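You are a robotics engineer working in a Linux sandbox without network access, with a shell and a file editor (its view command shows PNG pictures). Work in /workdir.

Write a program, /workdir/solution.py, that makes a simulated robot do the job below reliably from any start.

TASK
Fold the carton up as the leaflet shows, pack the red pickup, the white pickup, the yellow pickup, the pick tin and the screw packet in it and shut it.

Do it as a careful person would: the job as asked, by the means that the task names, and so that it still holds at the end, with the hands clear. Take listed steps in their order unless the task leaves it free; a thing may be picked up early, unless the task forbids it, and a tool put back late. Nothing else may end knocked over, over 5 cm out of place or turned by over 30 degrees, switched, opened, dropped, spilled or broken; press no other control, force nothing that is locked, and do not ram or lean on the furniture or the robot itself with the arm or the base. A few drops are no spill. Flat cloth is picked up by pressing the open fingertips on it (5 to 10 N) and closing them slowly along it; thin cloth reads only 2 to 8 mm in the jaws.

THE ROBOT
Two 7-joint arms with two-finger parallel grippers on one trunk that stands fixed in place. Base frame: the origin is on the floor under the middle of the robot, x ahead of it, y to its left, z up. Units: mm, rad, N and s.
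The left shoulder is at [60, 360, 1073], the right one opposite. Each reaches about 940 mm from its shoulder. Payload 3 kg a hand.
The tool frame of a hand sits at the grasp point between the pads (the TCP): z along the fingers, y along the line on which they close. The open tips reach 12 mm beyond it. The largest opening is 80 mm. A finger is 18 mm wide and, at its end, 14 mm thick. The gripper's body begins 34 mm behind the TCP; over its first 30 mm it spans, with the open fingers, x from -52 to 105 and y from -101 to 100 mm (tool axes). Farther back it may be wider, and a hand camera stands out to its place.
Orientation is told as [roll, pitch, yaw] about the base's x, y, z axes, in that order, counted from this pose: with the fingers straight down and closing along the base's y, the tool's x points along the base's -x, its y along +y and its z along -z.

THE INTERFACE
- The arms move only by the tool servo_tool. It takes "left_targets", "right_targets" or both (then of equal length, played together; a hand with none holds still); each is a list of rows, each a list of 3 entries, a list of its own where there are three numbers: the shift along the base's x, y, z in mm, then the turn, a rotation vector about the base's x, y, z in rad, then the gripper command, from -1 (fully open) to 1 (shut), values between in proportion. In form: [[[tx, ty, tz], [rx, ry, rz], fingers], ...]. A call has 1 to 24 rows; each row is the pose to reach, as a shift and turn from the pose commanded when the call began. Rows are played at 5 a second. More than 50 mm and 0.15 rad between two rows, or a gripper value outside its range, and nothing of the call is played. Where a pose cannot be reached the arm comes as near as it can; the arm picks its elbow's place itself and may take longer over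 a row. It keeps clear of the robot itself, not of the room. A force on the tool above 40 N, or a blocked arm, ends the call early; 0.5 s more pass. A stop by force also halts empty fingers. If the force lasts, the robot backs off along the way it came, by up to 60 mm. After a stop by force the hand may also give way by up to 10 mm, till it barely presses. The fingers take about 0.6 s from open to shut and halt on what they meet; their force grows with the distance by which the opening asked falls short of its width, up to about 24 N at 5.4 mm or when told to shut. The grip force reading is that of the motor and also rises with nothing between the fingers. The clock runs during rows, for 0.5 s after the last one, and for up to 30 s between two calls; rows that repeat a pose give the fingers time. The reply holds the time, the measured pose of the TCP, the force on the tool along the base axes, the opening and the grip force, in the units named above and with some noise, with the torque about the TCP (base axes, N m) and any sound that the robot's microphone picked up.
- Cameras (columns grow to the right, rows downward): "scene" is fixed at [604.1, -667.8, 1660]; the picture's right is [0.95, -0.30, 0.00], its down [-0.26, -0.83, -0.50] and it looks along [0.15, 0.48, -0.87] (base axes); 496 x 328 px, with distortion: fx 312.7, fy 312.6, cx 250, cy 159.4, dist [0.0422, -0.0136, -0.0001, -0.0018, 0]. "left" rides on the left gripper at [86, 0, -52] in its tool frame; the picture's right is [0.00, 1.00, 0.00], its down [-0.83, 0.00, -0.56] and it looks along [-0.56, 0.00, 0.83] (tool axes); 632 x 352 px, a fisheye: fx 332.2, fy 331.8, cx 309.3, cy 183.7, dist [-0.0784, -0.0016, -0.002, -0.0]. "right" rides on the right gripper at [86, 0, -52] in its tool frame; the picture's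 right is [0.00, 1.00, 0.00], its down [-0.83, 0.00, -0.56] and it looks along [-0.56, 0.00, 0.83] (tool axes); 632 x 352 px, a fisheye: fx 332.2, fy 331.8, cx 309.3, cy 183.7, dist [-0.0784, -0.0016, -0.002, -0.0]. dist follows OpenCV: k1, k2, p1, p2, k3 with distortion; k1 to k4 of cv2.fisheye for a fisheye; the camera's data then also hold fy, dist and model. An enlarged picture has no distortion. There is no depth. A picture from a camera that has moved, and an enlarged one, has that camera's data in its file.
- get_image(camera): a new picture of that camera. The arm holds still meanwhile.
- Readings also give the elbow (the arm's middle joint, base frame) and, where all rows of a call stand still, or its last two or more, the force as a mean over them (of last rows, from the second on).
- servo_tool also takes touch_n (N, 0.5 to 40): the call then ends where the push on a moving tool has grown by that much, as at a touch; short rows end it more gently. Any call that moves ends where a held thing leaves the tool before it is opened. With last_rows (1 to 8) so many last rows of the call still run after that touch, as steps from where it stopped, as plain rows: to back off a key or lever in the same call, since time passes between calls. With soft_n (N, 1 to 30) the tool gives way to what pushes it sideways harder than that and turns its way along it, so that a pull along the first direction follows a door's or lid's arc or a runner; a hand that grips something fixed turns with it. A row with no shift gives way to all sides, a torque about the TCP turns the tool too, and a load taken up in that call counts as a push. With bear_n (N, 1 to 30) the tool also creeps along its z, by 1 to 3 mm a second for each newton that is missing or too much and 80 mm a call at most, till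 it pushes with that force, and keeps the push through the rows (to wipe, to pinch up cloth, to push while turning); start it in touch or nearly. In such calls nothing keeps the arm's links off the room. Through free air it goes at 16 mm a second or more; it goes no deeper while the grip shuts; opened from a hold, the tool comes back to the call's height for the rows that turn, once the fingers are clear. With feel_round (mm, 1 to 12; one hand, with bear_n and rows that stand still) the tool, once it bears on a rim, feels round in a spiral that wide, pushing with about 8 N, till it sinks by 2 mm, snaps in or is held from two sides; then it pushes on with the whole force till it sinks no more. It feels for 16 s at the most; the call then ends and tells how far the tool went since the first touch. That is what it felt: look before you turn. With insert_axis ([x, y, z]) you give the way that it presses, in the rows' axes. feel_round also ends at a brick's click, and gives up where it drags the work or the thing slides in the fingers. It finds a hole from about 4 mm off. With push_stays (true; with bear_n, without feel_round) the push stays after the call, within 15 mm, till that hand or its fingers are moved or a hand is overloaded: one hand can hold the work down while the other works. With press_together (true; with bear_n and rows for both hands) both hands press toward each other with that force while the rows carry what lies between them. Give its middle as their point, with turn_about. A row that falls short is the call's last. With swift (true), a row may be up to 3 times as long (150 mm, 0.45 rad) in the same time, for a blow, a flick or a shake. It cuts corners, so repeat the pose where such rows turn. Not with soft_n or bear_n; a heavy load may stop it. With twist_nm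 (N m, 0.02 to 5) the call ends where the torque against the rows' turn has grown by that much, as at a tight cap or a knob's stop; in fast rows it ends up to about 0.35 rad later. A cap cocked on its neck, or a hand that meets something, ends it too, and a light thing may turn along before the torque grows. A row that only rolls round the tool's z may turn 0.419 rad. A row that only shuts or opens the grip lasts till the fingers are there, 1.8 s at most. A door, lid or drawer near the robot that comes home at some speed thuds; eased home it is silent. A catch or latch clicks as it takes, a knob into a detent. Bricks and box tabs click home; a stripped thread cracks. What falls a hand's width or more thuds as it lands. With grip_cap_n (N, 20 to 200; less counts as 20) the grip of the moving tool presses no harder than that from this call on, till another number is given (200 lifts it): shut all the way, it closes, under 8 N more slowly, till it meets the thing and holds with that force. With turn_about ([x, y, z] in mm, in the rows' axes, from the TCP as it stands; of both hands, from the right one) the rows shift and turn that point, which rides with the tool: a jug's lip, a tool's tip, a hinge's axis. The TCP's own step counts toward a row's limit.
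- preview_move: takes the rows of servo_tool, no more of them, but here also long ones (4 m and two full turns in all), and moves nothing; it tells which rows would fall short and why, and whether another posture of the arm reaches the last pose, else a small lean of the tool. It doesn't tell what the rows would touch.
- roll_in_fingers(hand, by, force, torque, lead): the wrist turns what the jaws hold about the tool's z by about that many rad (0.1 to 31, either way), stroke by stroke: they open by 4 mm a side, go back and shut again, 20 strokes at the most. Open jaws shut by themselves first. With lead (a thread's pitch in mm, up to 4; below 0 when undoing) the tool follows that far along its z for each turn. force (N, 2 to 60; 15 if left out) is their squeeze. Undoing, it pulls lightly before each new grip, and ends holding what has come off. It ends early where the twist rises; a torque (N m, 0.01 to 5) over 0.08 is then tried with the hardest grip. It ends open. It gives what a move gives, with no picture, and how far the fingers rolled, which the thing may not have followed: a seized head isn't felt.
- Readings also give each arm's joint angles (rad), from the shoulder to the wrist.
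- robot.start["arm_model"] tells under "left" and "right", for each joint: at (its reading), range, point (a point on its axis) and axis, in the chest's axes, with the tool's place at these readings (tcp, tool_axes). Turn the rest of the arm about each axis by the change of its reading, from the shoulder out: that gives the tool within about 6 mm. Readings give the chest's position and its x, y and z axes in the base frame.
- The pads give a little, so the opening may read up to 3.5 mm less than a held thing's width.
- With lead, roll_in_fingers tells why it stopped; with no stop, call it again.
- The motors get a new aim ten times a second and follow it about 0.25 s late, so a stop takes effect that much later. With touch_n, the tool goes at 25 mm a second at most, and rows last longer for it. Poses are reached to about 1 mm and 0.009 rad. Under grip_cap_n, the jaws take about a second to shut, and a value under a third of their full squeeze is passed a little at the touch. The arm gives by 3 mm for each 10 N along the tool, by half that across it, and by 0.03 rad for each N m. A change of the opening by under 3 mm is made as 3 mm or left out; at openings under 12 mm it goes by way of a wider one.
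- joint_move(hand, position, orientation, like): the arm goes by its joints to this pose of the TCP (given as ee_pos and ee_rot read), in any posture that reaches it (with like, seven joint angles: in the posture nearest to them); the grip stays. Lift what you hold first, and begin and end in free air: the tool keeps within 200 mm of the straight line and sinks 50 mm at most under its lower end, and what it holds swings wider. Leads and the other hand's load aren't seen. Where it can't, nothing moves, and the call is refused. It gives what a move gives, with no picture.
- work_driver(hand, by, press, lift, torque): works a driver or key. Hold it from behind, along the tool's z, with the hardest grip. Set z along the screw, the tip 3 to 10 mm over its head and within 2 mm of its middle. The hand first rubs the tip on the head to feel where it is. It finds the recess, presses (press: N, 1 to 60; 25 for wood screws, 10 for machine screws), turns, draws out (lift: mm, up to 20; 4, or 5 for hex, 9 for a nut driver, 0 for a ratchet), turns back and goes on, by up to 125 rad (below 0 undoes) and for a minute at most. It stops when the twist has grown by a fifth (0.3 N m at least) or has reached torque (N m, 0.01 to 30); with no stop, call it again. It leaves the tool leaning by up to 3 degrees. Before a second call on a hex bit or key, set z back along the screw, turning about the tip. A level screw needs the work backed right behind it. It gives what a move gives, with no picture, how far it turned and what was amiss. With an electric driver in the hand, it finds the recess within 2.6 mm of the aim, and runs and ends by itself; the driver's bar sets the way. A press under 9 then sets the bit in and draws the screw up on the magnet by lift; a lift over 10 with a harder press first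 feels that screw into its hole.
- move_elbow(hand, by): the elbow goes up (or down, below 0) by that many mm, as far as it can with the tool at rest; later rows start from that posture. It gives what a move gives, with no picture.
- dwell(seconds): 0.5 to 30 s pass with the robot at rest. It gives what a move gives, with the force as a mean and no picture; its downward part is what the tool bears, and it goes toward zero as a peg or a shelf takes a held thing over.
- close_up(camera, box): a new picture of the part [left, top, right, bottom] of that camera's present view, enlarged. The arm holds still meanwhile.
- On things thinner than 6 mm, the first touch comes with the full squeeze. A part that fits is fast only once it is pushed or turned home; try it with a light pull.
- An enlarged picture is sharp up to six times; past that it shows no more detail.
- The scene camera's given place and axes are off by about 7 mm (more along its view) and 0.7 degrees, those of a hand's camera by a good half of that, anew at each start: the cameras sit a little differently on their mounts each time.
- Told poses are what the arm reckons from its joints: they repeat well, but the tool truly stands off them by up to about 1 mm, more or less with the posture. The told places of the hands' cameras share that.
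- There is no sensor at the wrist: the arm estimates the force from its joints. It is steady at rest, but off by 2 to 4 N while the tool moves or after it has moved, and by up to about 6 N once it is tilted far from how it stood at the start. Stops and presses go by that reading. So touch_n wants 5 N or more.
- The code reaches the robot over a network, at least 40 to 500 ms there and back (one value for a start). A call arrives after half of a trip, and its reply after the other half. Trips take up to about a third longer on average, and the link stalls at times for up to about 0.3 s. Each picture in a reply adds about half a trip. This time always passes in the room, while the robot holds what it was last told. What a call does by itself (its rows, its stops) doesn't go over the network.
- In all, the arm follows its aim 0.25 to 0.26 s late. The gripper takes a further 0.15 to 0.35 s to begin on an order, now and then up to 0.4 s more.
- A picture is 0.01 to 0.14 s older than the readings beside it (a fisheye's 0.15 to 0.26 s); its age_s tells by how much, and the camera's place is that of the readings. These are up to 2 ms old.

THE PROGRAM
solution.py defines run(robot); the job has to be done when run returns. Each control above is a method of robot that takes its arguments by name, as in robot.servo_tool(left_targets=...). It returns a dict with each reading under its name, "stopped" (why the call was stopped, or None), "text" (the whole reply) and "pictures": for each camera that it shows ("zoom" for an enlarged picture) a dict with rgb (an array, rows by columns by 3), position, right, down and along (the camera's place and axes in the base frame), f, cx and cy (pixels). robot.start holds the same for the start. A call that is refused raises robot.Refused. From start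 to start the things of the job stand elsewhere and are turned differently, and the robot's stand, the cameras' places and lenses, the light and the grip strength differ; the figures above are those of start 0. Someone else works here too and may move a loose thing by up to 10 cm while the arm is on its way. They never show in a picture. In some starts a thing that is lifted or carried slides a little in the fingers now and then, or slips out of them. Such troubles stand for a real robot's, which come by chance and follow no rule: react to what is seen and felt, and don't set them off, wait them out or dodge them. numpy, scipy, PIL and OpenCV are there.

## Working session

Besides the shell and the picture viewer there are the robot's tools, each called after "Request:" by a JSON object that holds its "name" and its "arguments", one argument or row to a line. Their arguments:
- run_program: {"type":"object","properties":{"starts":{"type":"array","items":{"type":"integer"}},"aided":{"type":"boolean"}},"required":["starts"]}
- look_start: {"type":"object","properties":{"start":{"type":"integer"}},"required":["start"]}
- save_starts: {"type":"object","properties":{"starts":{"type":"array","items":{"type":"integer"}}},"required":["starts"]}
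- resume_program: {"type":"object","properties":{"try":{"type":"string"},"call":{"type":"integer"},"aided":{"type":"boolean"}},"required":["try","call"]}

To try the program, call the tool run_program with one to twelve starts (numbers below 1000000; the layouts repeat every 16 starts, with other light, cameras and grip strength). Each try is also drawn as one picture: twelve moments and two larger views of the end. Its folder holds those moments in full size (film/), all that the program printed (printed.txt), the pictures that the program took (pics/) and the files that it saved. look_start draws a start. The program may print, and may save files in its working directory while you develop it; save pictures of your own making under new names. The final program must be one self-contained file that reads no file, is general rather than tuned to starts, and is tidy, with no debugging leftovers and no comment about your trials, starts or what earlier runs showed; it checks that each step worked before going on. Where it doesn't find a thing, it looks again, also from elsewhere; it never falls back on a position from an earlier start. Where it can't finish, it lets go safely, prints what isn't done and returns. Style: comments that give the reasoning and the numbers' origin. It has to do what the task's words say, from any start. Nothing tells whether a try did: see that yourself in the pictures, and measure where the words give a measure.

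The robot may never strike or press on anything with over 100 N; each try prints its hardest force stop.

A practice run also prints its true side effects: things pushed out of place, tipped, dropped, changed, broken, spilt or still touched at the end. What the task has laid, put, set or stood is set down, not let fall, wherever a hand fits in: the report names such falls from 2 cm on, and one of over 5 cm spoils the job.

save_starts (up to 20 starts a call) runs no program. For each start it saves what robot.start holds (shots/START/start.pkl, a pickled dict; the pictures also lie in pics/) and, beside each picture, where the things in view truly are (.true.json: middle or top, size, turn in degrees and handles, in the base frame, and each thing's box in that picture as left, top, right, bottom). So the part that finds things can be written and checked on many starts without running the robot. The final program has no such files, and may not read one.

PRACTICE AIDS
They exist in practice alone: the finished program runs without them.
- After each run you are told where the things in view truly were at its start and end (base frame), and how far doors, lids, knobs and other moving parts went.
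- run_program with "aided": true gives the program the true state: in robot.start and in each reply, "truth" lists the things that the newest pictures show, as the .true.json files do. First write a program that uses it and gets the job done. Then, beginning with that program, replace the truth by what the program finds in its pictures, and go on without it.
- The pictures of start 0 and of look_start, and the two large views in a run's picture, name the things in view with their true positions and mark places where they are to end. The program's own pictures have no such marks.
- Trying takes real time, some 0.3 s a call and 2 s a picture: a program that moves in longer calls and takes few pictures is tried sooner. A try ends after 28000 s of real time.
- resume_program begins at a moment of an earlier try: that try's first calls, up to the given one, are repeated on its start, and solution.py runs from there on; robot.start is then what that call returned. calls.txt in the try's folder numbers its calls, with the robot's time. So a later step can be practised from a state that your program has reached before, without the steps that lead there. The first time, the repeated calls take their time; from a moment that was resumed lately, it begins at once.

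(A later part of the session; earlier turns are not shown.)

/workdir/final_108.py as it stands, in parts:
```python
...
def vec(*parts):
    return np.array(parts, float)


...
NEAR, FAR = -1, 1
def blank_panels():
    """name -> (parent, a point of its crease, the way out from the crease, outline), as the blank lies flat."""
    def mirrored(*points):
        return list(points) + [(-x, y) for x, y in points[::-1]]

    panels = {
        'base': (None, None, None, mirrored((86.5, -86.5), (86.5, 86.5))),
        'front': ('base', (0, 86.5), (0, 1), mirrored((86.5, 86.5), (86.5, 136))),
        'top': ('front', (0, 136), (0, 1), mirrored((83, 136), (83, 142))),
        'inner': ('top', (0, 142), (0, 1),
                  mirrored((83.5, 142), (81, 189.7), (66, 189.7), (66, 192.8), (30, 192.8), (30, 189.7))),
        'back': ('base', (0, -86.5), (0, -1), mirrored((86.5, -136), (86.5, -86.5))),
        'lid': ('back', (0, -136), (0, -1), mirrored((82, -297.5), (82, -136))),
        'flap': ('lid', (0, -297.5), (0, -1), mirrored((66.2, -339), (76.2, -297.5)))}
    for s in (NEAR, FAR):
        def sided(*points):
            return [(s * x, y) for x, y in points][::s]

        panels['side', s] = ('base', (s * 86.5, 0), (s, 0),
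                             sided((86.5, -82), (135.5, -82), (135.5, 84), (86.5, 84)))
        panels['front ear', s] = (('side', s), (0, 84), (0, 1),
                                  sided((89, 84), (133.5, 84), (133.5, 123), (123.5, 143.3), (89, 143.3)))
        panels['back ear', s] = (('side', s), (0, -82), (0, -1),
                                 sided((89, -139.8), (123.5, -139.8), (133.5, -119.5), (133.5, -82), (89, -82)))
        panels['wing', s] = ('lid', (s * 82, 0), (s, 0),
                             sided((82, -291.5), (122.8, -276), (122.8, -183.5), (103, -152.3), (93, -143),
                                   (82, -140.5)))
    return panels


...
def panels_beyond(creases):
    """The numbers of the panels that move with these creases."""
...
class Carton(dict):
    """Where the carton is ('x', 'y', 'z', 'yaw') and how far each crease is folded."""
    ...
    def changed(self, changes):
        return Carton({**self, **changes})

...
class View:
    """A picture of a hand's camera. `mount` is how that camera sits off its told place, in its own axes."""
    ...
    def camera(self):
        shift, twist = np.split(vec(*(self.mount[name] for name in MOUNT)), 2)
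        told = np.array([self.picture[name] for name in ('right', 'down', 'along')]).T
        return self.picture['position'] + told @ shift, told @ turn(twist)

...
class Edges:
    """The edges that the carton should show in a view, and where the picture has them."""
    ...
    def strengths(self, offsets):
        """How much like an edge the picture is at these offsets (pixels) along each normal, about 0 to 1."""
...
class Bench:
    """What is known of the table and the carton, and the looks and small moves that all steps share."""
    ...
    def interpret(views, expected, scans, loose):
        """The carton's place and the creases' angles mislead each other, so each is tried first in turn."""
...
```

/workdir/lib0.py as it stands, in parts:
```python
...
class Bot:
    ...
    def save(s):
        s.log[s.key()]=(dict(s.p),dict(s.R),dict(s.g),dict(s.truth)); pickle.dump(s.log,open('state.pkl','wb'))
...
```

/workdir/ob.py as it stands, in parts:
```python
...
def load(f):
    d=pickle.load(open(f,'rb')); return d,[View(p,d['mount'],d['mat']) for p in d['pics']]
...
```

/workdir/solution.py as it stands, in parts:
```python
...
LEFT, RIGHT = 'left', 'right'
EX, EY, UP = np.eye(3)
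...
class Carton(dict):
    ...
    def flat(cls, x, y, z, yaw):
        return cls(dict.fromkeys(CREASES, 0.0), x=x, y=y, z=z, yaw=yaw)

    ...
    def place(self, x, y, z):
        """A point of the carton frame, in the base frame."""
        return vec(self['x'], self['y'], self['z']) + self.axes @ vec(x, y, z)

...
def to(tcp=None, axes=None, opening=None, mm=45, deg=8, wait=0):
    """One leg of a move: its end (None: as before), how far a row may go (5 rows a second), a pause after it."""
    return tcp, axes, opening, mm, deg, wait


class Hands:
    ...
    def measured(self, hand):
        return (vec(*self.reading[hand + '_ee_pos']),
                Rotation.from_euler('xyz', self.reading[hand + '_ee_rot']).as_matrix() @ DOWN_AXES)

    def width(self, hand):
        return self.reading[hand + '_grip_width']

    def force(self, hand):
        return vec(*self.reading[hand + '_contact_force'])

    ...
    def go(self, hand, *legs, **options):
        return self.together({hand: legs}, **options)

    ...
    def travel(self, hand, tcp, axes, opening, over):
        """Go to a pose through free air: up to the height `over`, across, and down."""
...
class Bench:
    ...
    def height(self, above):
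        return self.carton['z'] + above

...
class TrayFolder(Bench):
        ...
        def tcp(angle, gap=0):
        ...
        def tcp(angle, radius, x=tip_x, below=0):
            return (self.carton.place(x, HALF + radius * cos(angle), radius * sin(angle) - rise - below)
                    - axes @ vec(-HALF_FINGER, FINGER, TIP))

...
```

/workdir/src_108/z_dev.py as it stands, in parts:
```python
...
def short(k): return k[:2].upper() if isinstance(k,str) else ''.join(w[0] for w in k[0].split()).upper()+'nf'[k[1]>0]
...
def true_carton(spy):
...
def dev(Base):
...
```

```bash
cd /workdir && cat > t8.py <<'F'
import json,sys,pickle,numpy as np,cv2
from PIL import Image
exec(open('final_108.py').read())
def pic(path):
    d=json.load(open(path+'.json')); d['rgb']=np.array(Image.open(path+'.png').convert('RGB'))
    for k in('position','right','down','along'): d[k]=np.array(d[k],float)
    return d
o=pickle.load(open('runs/111_start73/obs0139.pkl','rb'))
print(o['mount'],o['mat'],o['prior'])
c=Carton(o['prior']); c.update(x=595.5,y=-238,yaw=-2.3)
for n in (158,163):
    p=pic(f'runs/108_start73/pics/{n}_right')
    v=View(p,o['mount'],o['mat'])
    c2,sh=Bench.interpret([v],c,{('back ear',NEAR):(-14,104)},[('side',NEAR),('side',FAR)])
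    print(n,sh,{k:round(x,1) for k,x in c2.items()})
    for a in np.arange(-14,30,2.):
        e=Edges(v,c2.changed({('back ear',NEAR):a})); s=np.minimum(e.strengths(vec(-2,-1,0,1,2)).max(1),.5)
        m=np.isin(e.panel,panels_beyond([('back ear',NEAR)])); print(a,round(float((s-.12)[m].sum()),2),m.sum(),end=' | ')
    print()
    im=p['rgb'].copy(); im=cv2.resize(im,None,fx=2,fy=2)
    e=Edges(v,c2)
    for q in e.pixel: cv2.circle(im,tuple(np.int32(q*2)),2,(0,0,255),-1)
    Image.fromarray(im).save(f'v/e{n}.png')
    c=c2
F
python t8.py
```

```text
{'right': np.float64(1.7402298060426038), 'down': np.float64(0.9575621759713313), 'along': np.float64(5.7189874781832435), 'pitch': np.float64(0.004123214091828674), 'pan': np.float64(0.1330838936568766), 'roll': np.float64(0.28796766064306617)} [-0.00935871 -0.06643   ] {'front': 0.0, 'top': 0.0, 'inner': 0.0, 'back': 0.0, 'lid': 0.0, 'flap': 0.0, ('side', -1): np.float64(76.25231246449837), ('front ear', -1): np.float64(77.67895384446649), ('back ear', -1): np.float64(-0.6773524128118148), ('wing', -1): 0.0, ('side', 1): np.float64(75.14853405611198), ('front ear', 1): np.float64(79.6314610185088), ('back ear', 1): 0.0, ('wing', 1): 0.0, 'x': np.float64(593.7747356830357), 'y': np.float64(-242.3996218253472), 'z': np.float64(740.5699999999999), 'yaw': np.float64(-2.291308681139132)}
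158 0.9396551724137931 {'front': 0.0, 'top': 0.0, 'inner': 0.0, 'back': 0.0, 'lid': 0.0, 'flap': 0.0, ('side', -1): np.float64(77.6), ('front ear', -1): np.float64(77.7), ('back ear', -1): np.float64(0.7), ('wing', -1): 0.0, ('side', 1): np.float64(73.7), ('front ear', 1): np.float64(79.6), ('back ear', 1): 0.0, ('wing', 1): 0.0, 'x': np.float64(594.5), 'y': np.float64(-237.7), 'z': np.float64(740.6), 'yaw': np.float64(-2.1)}
-14.0 -0.36 20 | -12.0 -0.09 20 | -10.0 0.2 19 | -8.0 0.81 18 | -6.0 2.04 17 | -4.0 3.25 14 | -2.0 4.18 13 | 0.0 4.49 13 | 2.0 4.73 13 | 4.0 4.31 13 | 6.0 3.03 13 | 8.0 2.32 13 | 10.0 0.89 13 | 12.0 0.43 13 | 14.0 0.18 13 | 16.0 -0.1 13 | 18.0 -0.42 13 | 20.0 -0.52 13 | 22.0 -0.54 13 | 24.0 -0.59 13 | 26.0 -0.72 13 | 28.0 -0.87 14 | 
163 0.9743589743589743 {'front': 0.0, 'top': 0.0, 'inner': 0.0, 'back': 0.0, 'lid': 0.0, 'flap': 0.0, ('side', -1): np.float64(77.3), ('front ear', -1): np.float64(77.7), ('back ear', -1): np.float64(1.2), ('wing', -1): 0.0, ('side', 1): np.float64(74.0), ('front ear', 1): np.float64(79.6), ('back ear', 1): 0.0, ('wing', 1): 0.0, 'x': np.float64(594.6), 'y': np.float64(-237.3), 'z': np.float64(740.6), 'yaw': np.float64(-2.1)}
-14.0 -0.67 20 | -12.0 -0.4 20 | -10.0 0.36 19 | -8.0 0.9 18 | -6.0 2.11 17 | -4.0 3.36 14 | -2.0 4.32 13 | 0.0 4.52 13 | 2.0 4.78 13 | 4.0 4.39 13 | 6.0 3.06 13 | 8.0 2.45 13 | 10.0 0.95 13 | 12.0 0.49 13 | 14.0 0.19 13 | 16.0 -0.03 13 | 18.0 -0.35 13 | 20.0 -0.48 13 | 22.0 -0.51 13 | 24.0 -0.56 13 | 26.0 -0.85 14 | 28.0 -0.98 15 | 
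```

```bash
cd /workdir && sed -n 131,135p runs/108_start73/calls.txt | cut -c1-1500; cat runs/110_start73/solution.py | tail -20; grep -n "travel(" src/[e-i]_*.py | wc -l
```

```text
131 298.4 s servo_tool
132 298.7 s get_image
133 302.0 s servo_tool
134 307.6 s servo_tool
135 313.1 s servo_tool
            names=names.split()
            if s.hands.reading['clock']>0: r=s.restore(); names=names[names.index(r):] if r in names[:-1] else names
            for n in names:
                s.stage=n; s.saved[s.key()]=s.state(); pickle.dump(s.saved,open('ckpt.pkl','wb')); print(f'== {n} call {s.spy.n} t{s.hands.reading["clock"]:.0f}')
                if n=='end': break
                try: take_step(s,getattr(s,n))
                except Trouble as t: print('TROUBLE',t); break
                if n=='survey': print('   z %.2f'%s.carton['z'],'front %.0f %.1f'%(s.front['x'],s.front['yaw']),'room %.0f'%s.room,[round(float(v),1) for v in s.mount[RIGHT].values()])
                if n=='calibrate_left': print('  ',[round(float(v),1) for v in s.mount[LEFT].values()])
    return Dev
def run(robot):
    j=dev(Try)(robot); H=j.hands
    print(robot.start['text'][:60],robot.start['stopped'])
    for c in ('left','scene','right'): j.spy.get_image(camera=c)
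    t=true_carton(j.spy); j.carton=t
    print({short(k):round(v,1) for k,v in t.items()})
    for h in (LEFT,RIGHT):
        tcp,axes=H.measured(h)
        print(h, (t.axes.T@(tcp-t.place(0,0,0))).round(1), yaw_and_lean(h,t.axes.T@axes).round(1), H.width(h), H.force(h))
    print('-'*200)
30
```

```bash
cd /workdir && cat src/[a-x]_*.py src/z_dev.py > solution.py && cat >> solution.py <<'F'
def run(robot):
    j=dev(Try)(robot); H=j.hands
    c=Carton.flat(594.6,-237.3,740.57,-2.1); j.carton=c
    axes=j.axes(90); goal=c.place(-122.5,-126,29.6)
    first,last=H.tcp[RIGHT].copy(),vec(*goal[:2],j.height(100))
    rows=H.rows({RIGHT:[to(first,mm=25),to(last,axes,0),to(goal,axes,mm=25)]})
    print(len(rows),[np.round(c.axes.T@(r[RIGHT][0]-c.place(0,0,0))) for r in rows])
    t0=H.reading['clock']
    H.go(RIGHT,to(first,mm=25),to(first+(last-first)*0.5,None,0))
    print('after',H.reading['clock']-t0,H.width(RIGHT))
    for k in range(3):
        H.go(RIGHT,to(None,None,80,wait=1.5))
        t0=H.reading['clock']
        H.go(RIGHT,to(H.tcp[RIGHT]+UP*2,None,0,mm=1.01))
        print('2 rows',H.reading['clock']-t0,H.width(RIGHT))
    print('-'*200)
F
```

```text
(no output)
```

Request:
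{"name": "resume_program", "arguments": {
  "try": "108_start73",
  "call": 132,
  "aided": true
}}

```text
start 73: the program ran to its end; ended at 316 s after 7 calls; force stops 0; side effects: px box inner is still touched; picture: runs/112_start73/film.png
truly, at the start (base frame, mm): carton middle [722.0, -211.0, 741.0], turned -162.0 degrees; red pickup middle [820.0, 116.0, 758.0], turned -74.0 degrees; carton inside top [722.0, -212.0, 743.0], turned -162.0 degrees; white pickup middle [765.0, 96.0, 758.0], turned -83.0 degrees; yellow pickup middle [710.0, 77.0, 758.0], turned -76.0 degrees; pick tin middle [628.0, 107.0, 757.0], turned -68.0 degrees; screw packet middle [644.0, 28.0, 757.0], turned -84.0 degrees; carton right side middle [616.0, -246.0, 741.0], turned to 0.0 degrees (shut 90.0, open 0.0); carton right front ear middle [581.0, -139.0, 741.0], turned to -0.0 degrees (shut 90.0, open 0.0); carton right back ear middle [651.0, -351.0, 741.0], turned to 0.0 degrees (shut 90.0, open 0.0); carton front wall middle [687.0, -105.0, 741.0], turned to -0.0 degrees (shut 90.0, open 0.0); carton wall top middle [678.0, -79.0, 741.0], turned to -0.0 degrees (shut 90.0, open 0.0); carton inner wall middle [669.0, -53.0, 741.0], turned to -0.0 degrees (shut 90.0, open 0.0); grey t-shirt middle [715.0, 356.0, 781.0], its own corners (two of the hem, then the upper outer ends) [[579.0, 400.0, 742.0], [715.0, 374.0, 741.0], [629.0, 279.0, 743.0], [645.0, 434.0, 741.0]], the middle of its top edge [854.0, 347.0, 749.0], 13% lying open; carton back wall middle [757.0, -317.0, 741.0], turned to -0.0 degrees (shut 90.0, open 0.0); packing board middle [720.0, 85.0, 744.0], turned -78.0 degrees
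truly, at the end (base frame, mm): carton middle [595.0, -237.0, 742.0], turned 178.0 degrees; red pickup middle [817.0, 111.0, 758.0], turned -71.0 degrees; carton inside top [595.0, -238.0, 743.0], turned 178.0 degrees; white pickup middle [763.0, 89.0, 758.0], turned -80.0 degrees; yellow pickup middle [709.0, 66.0, 758.0], turned -73.0 degrees; screw packet middle [646.0, 14.0, 757.0], turned -81.0 degrees; carton inner wall middle [601.0, -70.0, 741.0], turned to 0.4 degrees (shut 90.0, open 0.0); carton wall top middle [600.0, -98.0, 741.0], turned to -0.3 degrees (shut 90.0, open 0.0); carton front wall middle [599.0, -125.0, 741.0], turned to -0.0 degrees (shut 90.0, open 0.0); carton right front ear middle [532.0, -145.0, 773.0], turned to 77.5 degrees (shut 90.0, open 0.0); carton left front ear middle [664.0, -150.0, 773.0], turned to 79.4 degrees (shut 90.0, open 0.0); carton right back ear middle [498.0, -344.0, 765.0], turned to -0.7 degrees (shut 90.0, open 0.0); carton back wall middle [591.0, -348.0, 742.0], turned to -0.1 degrees (shut 90.0, open 0.0); carton right side middle [502.0, -233.0, 765.0], turned to 73.2 degrees (shut 90.0, open 0.0); carton right lid wing middle [487.0, -453.0, 741.0], turned to 0.0 degrees (shut 90.0, open 0.0); carton lid middle [588.0, -454.0, 742.0], turned to 0.1 degrees (shut 90.0, open 0.0)
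truly, parts that move: carton right side turns from 90 (shut) to 0 (open) degrees: 0 at the start, 0 to 73.2 on the way, 73.2 at the end; carton right front ear turns from 90 (shut) to 0 (open) degrees: -0 at the start, -0 to 77.5 on the way, 77.5 at the end; carton right back ear turns from 90 (shut) to 0 (open) degrees: 0 at the start, -0.7 to 0 on the way, -0.7 at the end; carton front wall turns from 90 (shut) to 0 (open) degrees: -0 at the start, -0 to -0 on the way, -0 at the end; carton wall top turns from 90 (shut) to 0 (open) degrees: -0 at the start, -0.3 to -0 on the way, -0.3 at the end; carton inner wall turns from 90 (shut) to 0 (open) degrees: -0 at the start, -0 to 0.4 on the way, 0.4 at the end; carton back wall turns from 90 (shut) to 0 (open) degrees: -0 at the start, -0.1 to -0 on the way, -0.1 at the end; carton left front ear turns from 90 (shut) to 0 (open) degrees: 79.4 at the start, 79.4 to 79.4 on the way, 79.4 at the end
7 [array([  -0., -100.,  151.]), array([ -41., -109.,  134.]), array([ -82., -117.,  117.]), array([-123., -126.,  100.]), array([-123., -126.,   77.]), array([-123., -126.,   53.]), array([-123., -126.,   30.])]
after 2.0 12.9
2 rows 1.7999999999999545 0.0
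2 rows 1.6999999999999886 0.0
2 rows 1.7000000000000455 0.0
--------------------------------------------------------------------------------------------------------------------------------------------------------------------------------------------------------
```

```bash
cd /workdir && cat src/[a-x]_*.py src/z_dev.py > solution.py && cat >> solution.py <<'F'
def run(robot):
    j=dev(Try)(robot); H=j.hands
    c=Carton.flat(594.6,-237.3,740.57,-2.1); j.carton=c
    axes=j.axes(90); goal=c.place(-122.5,-126,29.6)
    def show(tag):
        j.spy.get_image(camera='scene'); j.spy.get_image(camera='left'); t=true_carton(j.spy); tcp,ax=H.measured(RIGHT)
        print(tag,(c.axes.T@(tcp-c.place(0,0,0))).round(1),H.width(RIGHT),H.force(RIGHT),{short(k):round(v,1) for k,v in t.items() if short(k) in('Sn','BEn','X','Y')})
    home=H.tcp[RIGHT].copy(),H.axes[RIGHT].copy()
    for k in range(8):
        H.travel(RIGHT,goal,axes,0,j.height(100)); show(k)
        H.travel(RIGHT,*home,80,j.height(110)); H.go(RIGHT,to(wait=0.4))
    print('-'*200)
F
```

```text
(no output)
```

Request:
{"name": "resume_program", "arguments": {
  "try": "108_start73",
  "call": 132,
  "aided": true
}}

```text
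start 73: the program crashed; ended at 301 s after 1 calls; force stops 1, the hardest at 40 N; side effects: px box inner is still touched; px box right back ear is still touched; picture: runs/113_start73/film.png
truly, at the start (base frame, mm): carton middle [722.0, -211.0, 741.0], turned -162.0 degrees; red pickup middle [820.0, 116.0, 758.0], turned -74.0 degrees; carton inside top [722.0, -212.0, 743.0], turned -162.0 degrees; white pickup middle [765.0, 96.0, 758.0], turned -83.0 degrees; yellow pickup middle [710.0, 77.0, 758.0], turned -76.0 degrees; pick tin middle [628.0, 107.0, 757.0], turned -68.0 degrees; screw packet middle [644.0, 28.0, 757.0], turned -84.0 degrees; carton right side middle [616.0, -246.0, 741.0], turned to 0.0 degrees (shut 90.0, open 0.0); carton right front ear middle [581.0, -139.0, 741.0], turned to -0.0 degrees (shut 90.0, open 0.0); carton right back ear middle [651.0, -351.0, 741.0], turned to 0.0 degrees (shut 90.0, open 0.0); carton front wall middle [687.0, -105.0, 741.0], turned to -0.0 degrees (shut 90.0, open 0.0); carton wall top middle [678.0, -79.0, 741.0], turned to -0.0 degrees (shut 90.0, open 0.0); carton inner wall middle [669.0, -53.0, 741.0], turned to -0.0 degrees (shut 90.0, open 0.0); grey t-shirt middle [715.0, 356.0, 781.0], its own corners (two of the hem, then the upper outer ends) [[579.0, 400.0, 742.0], [715.0, 374.0, 741.0], [629.0, 279.0, 743.0], [645.0, 434.0, 741.0]], the middle of its top edge [854.0, 347.0, 749.0], 13% lying open; carton back wall middle [757.0, -317.0, 741.0], turned to -0.0 degrees (shut 90.0, open 0.0); packing board middle [720.0, 85.0, 744.0], turned -78.0 degrees
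truly, at the end (base frame, mm): carton middle [595.0, -237.0, 742.0], turned 178.0 degrees; red pickup middle [817.0, 111.0, 758.0], turned -71.0 degrees; carton inside top [595.0, -238.0, 744.0], turned 178.0 degrees; screw packet middle [646.0, 14.0, 757.0], turned -81.0 degrees; carton inner wall middle [601.0, -70.0, 742.0], turned to 0.9 degrees (shut 90.0, open 0.0); carton wall top middle [600.0, -97.0, 742.0], turned to 0.3 degrees (shut 90.0, open 0.0); carton front wall middle [599.0, -125.0, 742.0], turned to -1.6 degrees (shut 90.0, open 0.0); carton right back ear middle [500.0, -344.0, 765.0], turned to -1.0 degrees (shut 90.0, open 0.0); carton right front ear middle [535.0, -145.0, 772.0], turned to 77.5 degrees (shut 90.0, open 0.0); carton left front ear middle [664.0, -151.0, 774.0], turned to 79.4 degrees (shut 90.0, open 0.0); carton right lid wing middle [487.0, -453.0, 741.0], turned to 0.0 degrees (shut 90.0, open 0.0); carton right side middle [504.0, -233.0, 766.0], turned to 78.6 degrees (shut 90.0, open 0.0); carton back wall middle [591.0, -348.0, 741.0], turned to 0.5 degrees (shut 90.0, open 0.0); carton lid middle [588.0, -454.0, 742.0], turned to -0.1 degrees (shut 90.0, open 0.0); carton left side middle [689.0, -240.0, 766.0], turned to 73.6 degrees (shut 90.0, open 0.0); packing board middle [718.0, 74.0, 744.0], turned -75.0 degrees
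truly, parts that move: carton right side turns from 90 (shut) to 0 (open) degrees: 0 at the start, 0 to 78.6 on the way, 78.6 at the end; carton right front ear turns from 90 (shut) to 0 (open) degrees: -0 at the start, -0 to 77.5 on the way, 77.5 at the end; carton right back ear turns from 90 (shut) to 0 (open) degrees: 0 at the start, -1.5 to 0 on the way, -1 at the end; carton front wall turns from 90 (shut) to 0 (open) degrees: -0 at the start, -1.6 to -0 on the way, -1.6 at the end; carton wall top turns from 90 (shut) to 0 (open) degrees: -0 at the start, -0.3 to 0.3 on the way, 0.3 at the end; carton inner wall turns from 90 (shut) to 0 (open) degrees: -0 at the start, -0 to 0.9 on the way, 0.9 at the end; carton back wall turns from 90 (shut) to 0 (open) degrees: -0 at the start, -0.1 to 0.5 on the way, 0.5 at the end; carton left front ear turns from 90 (shut) to 0 (open) degrees: 79.4 at the start, 79.4 to 79.4 on the way, 79.4 at the end
   STOP stopped in row 7 (right hand): the force on the tool passed its limit at 40 N (the readings are from after the
Traceback (most recent call last):
  File "solution.py", line 2018, in run
    H.travel(RIGHT,goal,axes,0,j.height(100)); show(k)
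    ~~~~~~~~^^^^^^^^^^^^^^^^^^^^^^^^^^^^^^^^^
  File "solution.py", line 596, in travel
    self.go(hand, to(first, mm=25), *across, to(tcp, axes, mm=25))
    ~~~~~~~^^^^^^^^^^^^^^^^^^^^^^^^^^^^^^^^^^^^^^^^^^^^^^^^^^^^^^^
  File "solution.py", line 526, in go
    return self.together({hand: legs}, **options)
           ~~~~~~~~~~~~~^^^^^^^^^^^^^^^^^^^^^^^^^
  File "solution.py", line 1957, in together
    if not k or o: return tg(paths,**o)
                          ~~^^^^^^^^^^^
  File "solution.py", line 576, in together
    raise Blocked(re.split(r' \(the readings|;', stop)[0] or 'a pose was out of reach')
<run_path>.Blocked: stopped in row 7 (right hand): the force on the tool passed its limit at 40 N
```

```bash
cd /workdir && cat src/[a-x]_*.py src/z_dev.py > solution.py && cat >> solution.py <<'F'
def run(robot):
    j=dev(Try)(robot); H=j.hands
    c=Carton.flat(594.6,-237.3,740.57,-2.1); j.carton=c
    axes=j.axes(90); goal=c.place(-122.5,-126,29.6)
    def show(tag):
        j.spy.get_image(camera='scene'); t=true_carton(j.spy); tcp,ax=H.measured(RIGHT)
        print(tag,(c.axes.T@(tcp-c.place(0,0,0))).round(1),H.width(RIGHT),H.force(RIGHT),{short(k):round(v,1) for k,v in t.items() if short(k) in('Sn','BEn','X','Y')})
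    home=H.tcp[RIGHT].copy(),H.axes[RIGHT].copy()
    last=vec(*goal[:2],j.height(100))
    try:
        for k in range(3):
            H.go(RIGHT,to(wait=0.2),to(last,axes,0,wait=0.8),to(goal,mm=25)); show(f'wait{k}')
            H.travel(RIGHT,*home,80,j.height(110)); H.go(RIGHT,to(wait=0.4))
        for k in range(3):
            H.go(RIGHT,to(opening=0,wait=1.5))
            H.travel(RIGHT,goal,axes,0,j.height(100)); show(f'preshut{k}')
            H.travel(RIGHT,*home,80,j.height(110)); H.go(RIGHT,to(wait=0.4))
        for k in range(3):
            H.travel(RIGHT,goal,axes,0,j.height(100)); show(f'plain{k}')
            H.travel(RIGHT,*home,80,j.height(110)); H.go(RIGHT,to(wait=0.4))
    except Trouble as t: show(str(t))
    print('-'*200)
F
```

```text
(no output)
```

Request:
{"name": "resume_program", "arguments": {
  "try": "108_start73",
  "call": 132,
  "aided": true
}}

```text
start 73: the program ran to its end; ended at 370 s after 39 calls; force stops 0; side effects: px box inner is still touched; picture: runs/114_start73/film.png
truly, at the start (base frame, mm): carton middle [722.0, -211.0, 741.0], turned -162.0 degrees; red pickup middle [820.0, 116.0, 758.0], turned -74.0 degrees; carton inside top [722.0, -212.0, 743.0], turned -162.0 degrees; white pickup middle [765.0, 96.0, 758.0], turned -83.0 degrees; yellow pickup middle [710.0, 77.0, 758.0], turned -76.0 degrees; pick tin middle [628.0, 107.0, 757.0], turned -68.0 degrees; screw packet middle [644.0, 28.0, 757.0], turned -84.0 degrees; carton right side middle [616.0, -246.0, 741.0], turned to 0.0 degrees (shut 90.0, open 0.0); carton right front ear middle [581.0, -139.0, 741.0], turned to -0.0 degrees (shut 90.0, open 0.0); carton right back ear middle [651.0, -351.0, 741.0], turned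 to 0.0 degrees (shut 90.0, open 0.0); carton front wall middle [687.0, -105.0, 741.0], turned to -0.0 degrees (shut 90.0, open 0.0); carton wall top middle [678.0, -79.0, 741.0], turned to -0.0 degrees (shut 90.0, open 0.0); carton inner wall middle [669.0, -53.0, 741.0], turned to -0.0 degrees (shut 90.0, open 0.0); grey t-shirt middle [715.0, 356.0, 781.0], its own corners (two of the hem, then the upper outer ends) [[579.0, 400.0, 742.0], [715.0, 374.0, 741.0], [629.0, 279.0, 743.0], [645.0, 434.0, 741.0]], the middle of its top edge [854.0, 347.0, 749.0], 13% lying open; carton back wall middle [757.0, -317.0, 741.0], turned to -0.0 degrees (shut 90.0, open 0.0); packing board middle [720.0, 85.0, 744.0], turned -78.0 degrees
truly, at the end (base frame, mm): carton middle [595.0, -237.0, 742.0], turned 178.0 degrees; red pickup middle [817.0, 111.0, 758.0], turned -71.0 degrees; carton inside top [595.0, -238.0, 743.0], turned 178.0 degrees; white pickup middle [763.0, 89.0, 758.0], turned -80.0 degrees; screw packet middle [646.0, 14.0, 757.0], turned -81.0 degrees; carton inner wall middle [601.0, -70.0, 741.0], turned to 0.6 degrees (shut 90.0, open 0.0); carton wall top middle [600.0, -98.0, 741.0], turned to -0.5 degrees (shut 90.0, open 0.0); carton front wall middle [599.0, -125.0, 741.0], turned to -0.0 degrees (shut 90.0, open 0.0); carton right front ear middle [532.0, -145.0, 773.0], turned to 77.5 degrees (shut 90.0, open 0.0); carton left front ear middle [664.0, -150.0, 773.0], turned to 79.3 degrees (shut 90.0, open 0.0); carton back wall middle [592.0, -348.0, 742.0], turned to -0.1 degrees (shut 90.0, open 0.0); carton right back ear middle [498.0, -344.0, 765.0], turned to -0.6 degrees (shut 90.0, open 0.0); carton left back ear middle [686.0, -351.0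, 765.0], turned to -2.7 degrees (shut 90.0, open 0.0); carton right side middle [502.0, -233.0, 765.0], turned to 73.2 degrees (shut 90.0, open 0.0); carton left side middle [689.0, -240.0, 765.0], turned to 73.6 degrees (shut 90.0, open 0.0); carton lid middle [588.0, -454.0, 742.0], turned to 0.1 degrees (shut 90.0, open 0.0)
truly, parts that move: carton right side turns from 90 (shut) to 0 (open) degrees: 0 at the start, 0 to 73.2 on the way, 73.2 at the end; carton right front ear turns from 90 (shut) to 0 (open) degrees: -0 at the start, -0 to 77.5 on the way, 77.5 at the end; carton right back ear turns from 90 (shut) to 0 (open) degrees: 0 at the start, -0.7 to 0 on the way, -0.6 at the end; carton front wall turns from 90 (shut) to 0 (open) degrees: -0 at the start, -0 to -0 on the way, -0 at the end; carton wall top turns from 90 (shut) to 0 (open) degrees: -0 at the start, -0.5 to -0 on the way, -0.5 at the end; carton inner wall turns from 90 (shut) to 0 (open) degrees: -0 at the start, -0 to 0.6 on the way, 0.6 at the end; carton back wall turns from 90 (shut) to 0 (open) degrees: -0 at the start, -0.1 to -0 on the way, -0.1 at the end; carton left front ear turns from 90 (shut) to 0 (open) degrees: 79.4 at the start, 79.3 to 79.4 on the way, 79.3 at the end
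wait0 [-122.9 -126.    29.5] 0.0 [0.5 0.5 0.6] {'Sn': 73.2, 'BEn': -0.7, 'X': 595.0, 'Y': -237.0}
wait1 [-122.9 -126.2   29. ] 0.0 [-0.1  0.2 -0.1] {'Sn': 73.2, 'BEn': -0.7, 'X': 595.0, 'Y': -237.0}
wait2 [-122.9 -125.7   29.4] 0.0 [-0.2 -1.5 -0.1] {'Sn': 73.2, 'BEn': -0.7, 'X': 595.0, 'Y': -237.0}
preshut0 [-123.1 -126.    29.5] 0.0 [-0.3 -0.5  1. ] {'Sn': 73.2, 'BEn': -0.7, 'X': 595.0, 'Y': -237.0}
preshut1 [-122.8 -126.5   30.1] 0.0 [-0.4 -0.6  0. ] {'Sn': 73.2, 'BEn': -0.7, 'X': 595.0, 'Y': -237.0}
preshut2 [-122.7 -126.2   29. ] 0.0 [-0.6 -0.4 -0.8] {'Sn': 73.2, 'BEn': -0.7, 'X': 595.0, 'Y': -237.0}
plain0 [-123.1 -126.3   29.2] 0.0 [-0.3 -0.8 -0.4] {'Sn': 73.2, 'BEn': -0.7, 'X': 595.0, 'Y': -237.0}
plain1 [-123.1 -126.4   29.4] 0.0 [ 0.1 -0.4 -0.5] {'Sn': 73.2, 'BEn': -0.6, 'X': 595.0, 'Y': -237.0}
plain2 [-122.5 -126.4   30. ] 0.0 [ 0.5 -1.   1.1] {'Sn': 73.2, 'BEn': -0.6, 'X': 595.0, 'Y': -237.0}
--------------------------------------------------------------------------------------------------------------------------------------------------------------------------------------------------------
```

```bash
cd /workdir && cat src/g_lid.py src/i_shut.py
```

```text
def along(angle):
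    """The way out along the back wall, lid or flap at this elevation, in the carton frame."""
    return vec(0, -cos(angle), sin(angle))


class LidFolder(TrayFolder):
    """Steps 7 and 8 of the leaflet. The left hand holds the tray by its front wall, and the right one folds."""

    # High on the wall, so that the hand's body clears the things beyond it when the tray is tilted.
    PINCH, PINCH_AXES = (0, 83.5, 44), pointing(0, -8)

    def on_lid(self, back, lid, s, x=0, inside=0):
        """The point s along the lid and so far off its middle plane, with the back wall and the lid at these angles."""
        return self.carton.place(*(vec(x, -HALF, CARD / 2) + WALL * along(back) + s * along(back + lid)
                                   + inside * along(back + lid + 90)))

    def holds_tray(self):
        return self.hands.opening[LEFT] == 0 and 3 < self.hands.width(LEFT) < 13      # three layers of card

    def tray_place(self, yaw=0, inset=98):
        """Wholly on the table, and as near to the things as there is room for at this turn."""
        return self.laid_at(inset, min(self.room - 105 - HALF * abs(sin(yaw)), -130), yaw)

    def slide_tray(self, goal):
        self.hands.go(LEFT, to(goal.place(*self.PINCH), goal.axes @ self.PINCH_AXES, mm=15, deg=3))
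        self.carton = goal

    def take_tray(self):
        if self.holds_tray():
            return
        self.hands.set_elbow(RIGHT, 0.1)
        self.observe(LEFT, *self.LOOKS[LEFT], {'back': (0, 60)})
        tcp = self.carton.place(*self.PINCH)
        self.hands.travel(LEFT, tcp + UP * 35, self.carton.axes @ self.PINCH_AXES, 34, self.height(110))
        self.hands.go(LEFT, to(tcp, mm=12), to(opening=0, wait=0.8))
        if not self.holds_tray():
            raise Trouble('the front wall is not in the fingers')
        self.slide_tray(self.tray_place())

    def leave_tray_at(self, goal):
        self.take_tray()
        self.slide_tray(goal)
        self.hands.go(LEFT, to(opening=30, wait=0.6), to(self.hands.tcp[LEFT] + UP * 60, mm=15))

    def lid_part_stands(self, crease, least, yaw=0, x=0, lowest=-2):
        """Look down on the lid from above x, with the tray turned so that the mat shows behind the part."""
        self.take_tray()
        self.slide_tray(self.tray_place(yaw))
        self.observe(RIGHT, (x, -190, 270), (90, 0, 20), {'back': (-2, 60)} | {crease: (lowest, 104)}, over=220)
        return self.carton[crease] > least

    # -- step 7: the back wall

    def pinch_ear(self, s):
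        """Squeeze a back ear against its side. One that stood short of square would jam the back wall."""
        axes = self.axes(90, 0, -18)
        crease = self.carton.place(s * HALF, BACK_EAR, 22)
        straight, inward = -self.carton.axes[:, 1], -s * self.carton.axes[:, 0]

        def pose(angle, gap=0):
            touch = 36 * swing(straight, inward, angle) + (CARD / 2 + gap) * swing(straight, inward, angle - 90)
            inner = touch @ inward - np.interp(angle, (80, 100), (FINGER, 0))       # the inner finger's pad
            outer = -CARD / 2 - np.interp(angle, (100, 125), (12, 0))
            tip = crease + straight * (touch @ straight + 8) + inward * (inner + outer) / 2
            return tip - axes[:, 2] * TIP, axes, inner - outer

        now = min(self.carton['back ear', s] - 10, 68)
        tcp, _, opening = pose(now, 6)
        self.hands.travel(RIGHT, tcp - axes[:, 2] * 45, axes, opening, self.height(120))
        self.hands.go(RIGHT, to(tcp, mm=15), *[to(*pose(a), mm=6) for a in np.linspace(now, 125, 9)],
                      *[to(*pose(a), mm=4) for a in np.linspace(125, 162, 5)[1:]], to(wait=3),
                      *[to(*pose(a), mm=8) for a in np.linspace(162, 80, 7)[1:]], to(pose(80)[0] - axes[:, 2] * 60))
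        self.carton['back ear', s] = 93

    def raise_back(self, _):
        """Tilt the tray, so that a finger gets under the flap's end; then swing the back wall up by it."""
        axes = self.axes(90, 0, -45)
        tip = axes @ vec(-HALF_FINGER, 0, TIP)
        edge, across = self.carton.place(0, HALF + CARD / 2, 0), self.carton.axes[:, 0]
        held, held_axes = self.hands.tcp[LEFT], self.hands.axes[LEFT]

        def tilted(angle):
            tilt = turn(-across * angle)
            return to(edge + tilt @ (held - edge), tilt @ held_axes, deg=2.3)

        def under(back, lid, s=183):
            return to(self.on_lid(back, lid, s, 20, -CARD / 2) - tip, mm=12)

        self.hands.travel(RIGHT, self.carton.place(20, -370, 50) - tip, axes, 0, self.height(150))
        self.hands.go(LEFT, *[tilted(a) for a in (5, 10, 15, 20)])
        self.report('tilt', RIGHT, ('back', 'lid', 'flap'))
        self.hands.go(RIGHT, to(self.carton.place(20, -305, 70) - tip, mm=20),
                      to(self.carton.place(20, -296, 98) - tip, mm=10))
        self.report('under', RIGHT, ('back', 'lid', 'flap'))
        self.hands.together({LEFT: [tilted(a) for a in (15, 10, 5, 0)],
                             RIGHT: [to(self.hands.tcp[RIGHT] + (under(24, 3)[0] - self.hands.tcp[RIGHT]) * k / 4)
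                                     for k in (1, 2, 3, 4)]})
        self.report('level', RIGHT, ('back', 'lid', 'flap'))
        self.hands.go(RIGHT, *[under(a, 3 + a / 9) for a in np.linspace(32, 88, 8)], to(wait=3))
        self.report('up', RIGHT, ('back', 'lid', 'flap'))
        self.hands.go(RIGHT, *[under(a, 3) for a in np.linspace(88, 26, 8)], to(under(26, 3)[0] - axes[:, 2] * 60))
        self.carton['back'] = 36

    def fold_back(self):
        def square(ear):
            self.take_tray()
            self.observe(RIGHT, *self.LOOKS[RIGHT], {ear: (56, 110)})
            return self.carton[ear] > 88

        for s in (NEAR, FAR):
            self.achieve('squaring a back ear', lambda: square(('back ear', s)), lambda _: self.pinch_ear(s))
        self.achieve('raising the back wall', lambda: self.lid_part_stands('back', 22), self.raise_back)

    # -- step 8: the wings and the flap

    def twist_wing(self, s):
        """Take a wing by its corner, from the lid's free end, and turn it up as far as the hand's body lets it."""
        back, lid = self.carton['back'], self.carton['lid']
        ahead, inside = (self.carton.axes @ along(back + lid + a) for a in (0, 90))

        def pose(angle):
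            out = swing(s * self.carton.axes[:, 0], inside, angle)
            z, x = -swing(ahead, out, 25), -s * swing(out, -ahead, 25)
            return self.on_lid(back, lid, 135, s * 82) + 33 * out, np.array([x, np.cross(z, x), z]).T

        now = self.carton['wing', s]
        tcp, axes = pose(now)
        self.hands.travel(RIGHT, tcp - axes[:, 2] * 55, axes, 50, self.height(240))
        self.hands.go(RIGHT, to(tcp, mm=15), to(opening=0, wait=0.8))
        self.report('grip', RIGHT, ('back', 'lid', ('wing', s)))
        self.hands.go(RIGHT, *[to(*pose(a), deg=6) for a in np.linspace(now, 110, 11)[1:]], to(wait=2))
        self.report('turned', RIGHT, ('back', 'lid', ('wing', s)))
        tcp, axes = pose(58)
        self.hands.go(RIGHT, *[to(*pose(a), deg=6) for a in np.linspace(110, 58, 6)[1:]], to(opening=24, wait=0.6),
                      to(tcp - axes[:, 2] * 60, mm=20))
        self.carton['wing', s] = 58

    def press_wing(self, s):
        """One finger pins the lid to the table, and the hand turns about it till the other has laid the wing over."""
        span = OPEN + FINGER        # from the outer edge of the one fingertip to the inner edge of the other

        def pose(angle, back=0, lid=0, push=0, gap=0):
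            reach = np.interp(angle, (60, 100, 150, 170), (31, 32, 34, 42))
            x = 82 + reach * cos(angle) + CARD / 2 * sin(angle) + gap + np.interp(angle, (50, 108), (9, 0)) - 25
            z = reach * sin(angle) - CARD / 2 * cos(angle) - CARD / 2 + push * 0.1
            y = unit(vec(s * x, math.sqrt(max(span ** 2 - x ** 2 - z ** 2, 20 ** 2)), z)) * -s
            level = unit(np.cross(UP, y))
            x_axis = swing(level, np.cross(y, level), 6)
            axes = self.carton.axes @ turn(-EX * (back + lid)) @ np.array([x_axis, y, np.cross(x_axis, y)]).T
            pin = self.on_lid(back, lid, 154, s * 25, CARD / 2 - push * GIVE)
            return pin - axes @ vec(-HALF_FINGER, s * (OPEN / 2 + FINGER), TIP), axes

        now, back, lid = max(self.carton['wing', s], 52), self.carton['back'], self.carton['lid']
        tcp, axes = pose(now, back, lid, gap=4)
        self.hands.travel(RIGHT, tcp - axes[:, 2] * 50, axes, OPEN, self.height(240))
        self.hands.go(RIGHT, *[to(*pose(now, back * k, lid * k, gap=4), mm=12) for k in np.linspace(1, 0.05, 7)],
                      to(*pose(now, push=16, gap=4), mm=2))
        self.report('pinned', RIGHT, ('back', 'lid', ('wing', s)))
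        self.hands.go(RIGHT, *[to(*pose(a, push=16), mm=4, deg=3) for a in np.linspace(now, 170, 14)])
        self.report(170, RIGHT, ('back', 'lid', ('wing', s)))
        self.hands.go(RIGHT, to(wait=3), *[to(*pose(a, push=16), deg=5) for a in np.linspace(170, 80, 8)],
                      *[to(*pose(80, a), mm=12) for a in np.linspace(0, 12, 3)])
        self.hands.go(RIGHT, to(self.hands.tcp[RIGHT] - self.hands.axes[RIGHT][:, 2] * 55))
        self.carton.update({('wing', s): 96, 'back': 2})

    def bend_flap(self, _):
        """Take the flap and bend it. It is left short of square, so that it rubs in the box and holds the lid shut."""
        def pose(back, lid, flap):
            tcp = self.on_lid(back, lid, LID, 25) + self.carton.axes @ along(back + lid + flap) * 34
            return tcp, self.axes(0, 0, back + lid + flap - 90)

        now = vec(*(self.carton[name] for name in ('back', 'lid', 'flap')))
        tcp, axes = pose(*now)
        self.hands.travel(RIGHT, tcp - axes[:, 2] * 55, axes, 50, self.height(240))
        self.hands.go(RIGHT, to(tcp, mm=15), to(opening=0, wait=0.8))
        self.report('grip', RIGHT, ('back', 'lid', 'flap'))
        # The lid comes down a little meanwhile, or the wrist would lean into the left hand.
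        bent, rest = vec(24, 0, 104), vec(36, 0, 56)
        self.hands.go(RIGHT, *[to(*pose(*k), mm=12) for k in np.linspace(now, bent, 13)], to(wait=3))
        self.report('bent', RIGHT, ('back', 'lid', 'flap'))
        tcp, axes = pose(*rest)
        self.hands.go(RIGHT, *[to(*pose(*k), mm=12) for k in np.linspace(bent, rest, 9)], to(opening=24, wait=0.6),
                      to(tcp - axes[:, 2] * 50, mm=20))
        self.carton.update(back=34, flap=56)

    def start_wings(self):
        for s, yaw in ((FAR, -22), (NEAR, 20)):     # turned, the far wing comes within reach
            self.achieve('starting a wing', lambda: self.lid_part_stands(('wing', s), 48, yaw, 50 * s),
                         lambda _: self.twist_wing(s))

    def fold_wings(self):
        for s, yaw in ((NEAR, 20), (FAR, 0)):
            self.achieve('folding a wing in', lambda: self.lid_part_stands(('wing', s), 89, yaw, -20 * s, 40),
                         lambda _: self.press_wing(s))

    def fold_flap(self):
        self.achieve('raising the back wall again', lambda: self.lid_part_stands('back', 22), self.raise_back)
        self.achieve('bending the flap', lambda: self.lid_part_stands('flap', 45), self.bend_flap)


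class Closer(Packer):
    """The last steps of the leaflet: the lid comes over, its wings go inside the sides and its flap inside the front.

    `gape` is how far the lid still stands off level.
    """

    FORK = 76           # the right hand's opening; it never changes in touch with the lid, which would walk the box

    def against_lid(self, back, lid, s, x, yaw, lean):
        """The right hand with the tip of one finger on the lid's outer face."""
        axes, inside = self.axes(yaw, 0, lean), self.carton.axes @ along(back + lid + 90)
        corners = np.array([axes @ vec(i, self.FORK / 2 + j, TIP) for i in (-HALF_FINGER, HALF_FINGER)
                            for j in (0, FINGER)])
        touching = corners.mean(0) + inside * ((corners @ inside).max() - corners.mean(0) @ inside)
        return self.on_lid(back, lid, s, x, -CARD / 2) - touching, axes, self.FORK

    def astride(self, gape, gap=1.5):
        """The right hand with one finger on the lid, and one as a stop behind the back wall, `gap` from it.

        The first keeps to one spot of the lid, since it would drag the box along sooner than slide.
        """
        spot = self.on_lid(90, 90 - gape, 70, 0, -CARD / 2)
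        span = self.in_tray(spot)[1] + HALF + CARD / 2 + gap
        axes = self.axes(0, 0, -math.degrees(math.acos(span / self.FORK)))
        return spot - axes @ vec(0, self.FORK / 2, TIP), axes, self.FORK

    def against_flap(self, gape, flap, r, push):
        """The left hand with its fingertips on the flap's outer face, r from its crease."""
        axes, way = self.axes(-90, 0, 20), 180 - gape + flap
        from_crease = r * along(way) - CARD / 2 * along(way + 90) - EY * push
        tip = self.on_lid(88, 92 - gape, LID) + self.carton.axes @ from_crease
        return tip - axes @ vec(-HALF_FINGER, 0, TIP), axes, OPEN

    def gape(self):
        return 180 - self.carton['back'] - self.carton['lid']

    def steady_box(self):
        """The left hand bears on the front wall's outer edge, so that the box neither slides nor tips."""
        axes = self.axes(-90, 0, 28)
        tcp = self.carton.place(0, HALF, WALL + CARD) - axes[:, 2] * TIP
        self.hands.travel(LEFT, tcp + UP * 12, axes, OPEN, self.height(110))
        if not self.hands.go(LEFT, to(tcp - UP * 12, mm=1.5), touch_n=6):
            raise Trouble('the front wall was not felt')
        self.hands.go(LEFT, to(self.hands.tcp[LEFT] - UP * 5, mm=2))
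        self.report('steady', LEFT, K)

    def bring_lid_over(self):
        """Both fingers raise the lid near its end. Then the hand turns about one, till the other is behind the wall."""
        back, lid = self.carton['back'] - 4, self.carton['lid']
        tcp, axes, _ = self.against_lid(back, lid, 142, -45, 90, -48)
        self.hands.travel(RIGHT, tcp - axes[:, 2] * 50, axes, self.FORK, self.height(260))
        self.hands.go(RIGHT, to(tcp, mm=15), *[to(*self.against_lid(*k, 142, -45, 90, -48), mm=12)
                                               for k in np.linspace((back, lid), (88, 22), 7)])
        self.report('raised', RIGHT, K)
        self.hands.go(RIGHT, *[to(*self.against_lid(88, 22 + 4 * t, 142, -45 * (1 - t), 90 * (1 - t), -48), mm=12)
                               for t in np.linspace(0, 1, 7)],
                      *[to(*self.against_lid(89, 26 + 14 * t, 142 - 72 * t, 0, 0, -48 - 3 * t), mm=8)
                        for t in np.linspace(0, 1, 5)], to(*self.astride(47), mm=2.5, deg=2.3))

    def bring_lid_over_again(self):
        """A lid that has been down is creased and no longer raises the back wall, so the lower finger does that."""
        tcp, axes, _ = self.astride(47)
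        behind = self.carton.axes @ vec(0, -100, -14)
        self.hands.travel(RIGHT, tcp + behind, axes, self.FORK, self.height(260))
        self.hands.go(RIGHT, to(tcp + self.carton.axes @ vec(0, -14, -14), mm=6), to(tcp, mm=3))

    def tuck_flap(self):
        """With the lid low, the left hand bends the flap past square, and follows it down behind the front wall."""
        self.hands.go(RIGHT, *[to(*self.astride(gape), mm=3, deg=2.3) for gape in (40, 34, 28, 22)])
        self.report('22', RIGHT, K)
        self.hands.travel(LEFT, *self.against_flap(22, 56, 32, -20), self.height(90))
        self.hands.go(LEFT, *[to(*self.against_flap(22, flap, 32, push), mm=3)
                              for flap, push in ((56, 0), (72, 2), (88, 4), (103, 6))])
        self.report('bent', LEFT, K)
        stages = (17, 101, 33), (13, 98, 24), (10, 92, 17)
        self.hands.together({RIGHT: [to(*self.astride(gape - 1.5), mm=2, deg=1.7) for gape, *_ in stages],
                             LEFT: [to(*self.against_flap(*k, 6), mm=2) for k in stages]})
        self.report('in', RIGHT, K)
        tcp = self.hands.tcp[LEFT]
        self.hands.go(LEFT, to(tcp + self.carton.axes @ vec(0, 25, 4), mm=3),
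                      to(tcp + self.carton.axes @ vec(0, 75, 24)))
        self.report('left off', RIGHT, K)

    def close_lid(self, _):
        gape = self.gape()
        if gape > 50:
            self.steady_box()
            if self.carton['lid'] < 20:
                self.bring_lid_over()
            else:
                self.bring_lid_over_again()
            self.report('47', RIGHT, K)
            self.lift_off(LEFT, 8)
            self.hands.go(LEFT, to(self.carton.place(0, 150, 90), self.axes(-90, 0, 20)))
        else:       # it has stuck part way
            tcp, axes, _ = self.astride(gape + 6, 3)
            self.hands.travel(RIGHT, tcp - axes[:, 2] * 40, axes, self.FORK, self.height(200))
            self.hands.go(RIGHT, to(tcp, mm=5))
        if gape > 11:       # under that, the flap's end is below the wall's top
            self.tuck_flap()
        self.hands.go(RIGHT, *[to(*self.astride(*k), mm=2, deg=1.7) for k in ((4, 1.5), (0, 2), (-2.5, 3))], to(wait=1))
        self.report('home', RIGHT, K)
        tcp = self.hands.tcp[RIGHT]
        self.hands.go(RIGHT, to(tcp + self.carton.axes @ vec(0, -5, 10), mm=2),
                      to(tcp + self.carton.axes @ vec(0, -15, 70), mm=10))
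        self.report('off', RIGHT, K)

    def is_shut(self):
        """Seen from the side, a lid that stands off shows against the mat. It may have sprung back to any angle."""
        self.park(LEFT)
        view = self.view_from(RIGHT, self.carton.place(-70, -20, 260), self.axes(0), over=260)
        fits = []
        for back, lid in ((88, 92), (70, 62), (52, 49), (35, 0)):       # from shut to wide open
            expected = self.carton.changed({'back': back, 'lid': lid})
            moved, _ = search_carton(view, expected, np.arange(-30, 31, 3), 120)
            fits += [self.interpret([view], carton, {'lid': (-4, 96)}, ['back']) for carton in (expected, moved)]
        # By its edges alone an open tray can pass for a shut box, but the lid then covers the mat behind it.
        around = table_grid((-40, 160), (-280, 120), 0, 5) @ self.carton.axes.T + self.carton.place(0, 0, 0)
        carton, share = max(fits, key=lambda fit: fit[1] + area_match(view, fit[0], around))
        if share < 0.5:
            raise Trouble('the carton does not look as it should')
        self.carton = carton
        self.peek(view, share)  # DEV
        return self.gape() < 3.5 and share > 0.7        # a shut box shows nearly all of its plain outline

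    def shut(self):
        self.achieve('shutting the lid', self.is_shut, self.close_lid)
        self.park(RIGHT)
K = ('back', 'lid', 'flap', ('wing', NEAR), ('wing', FAR))  # DEV
```

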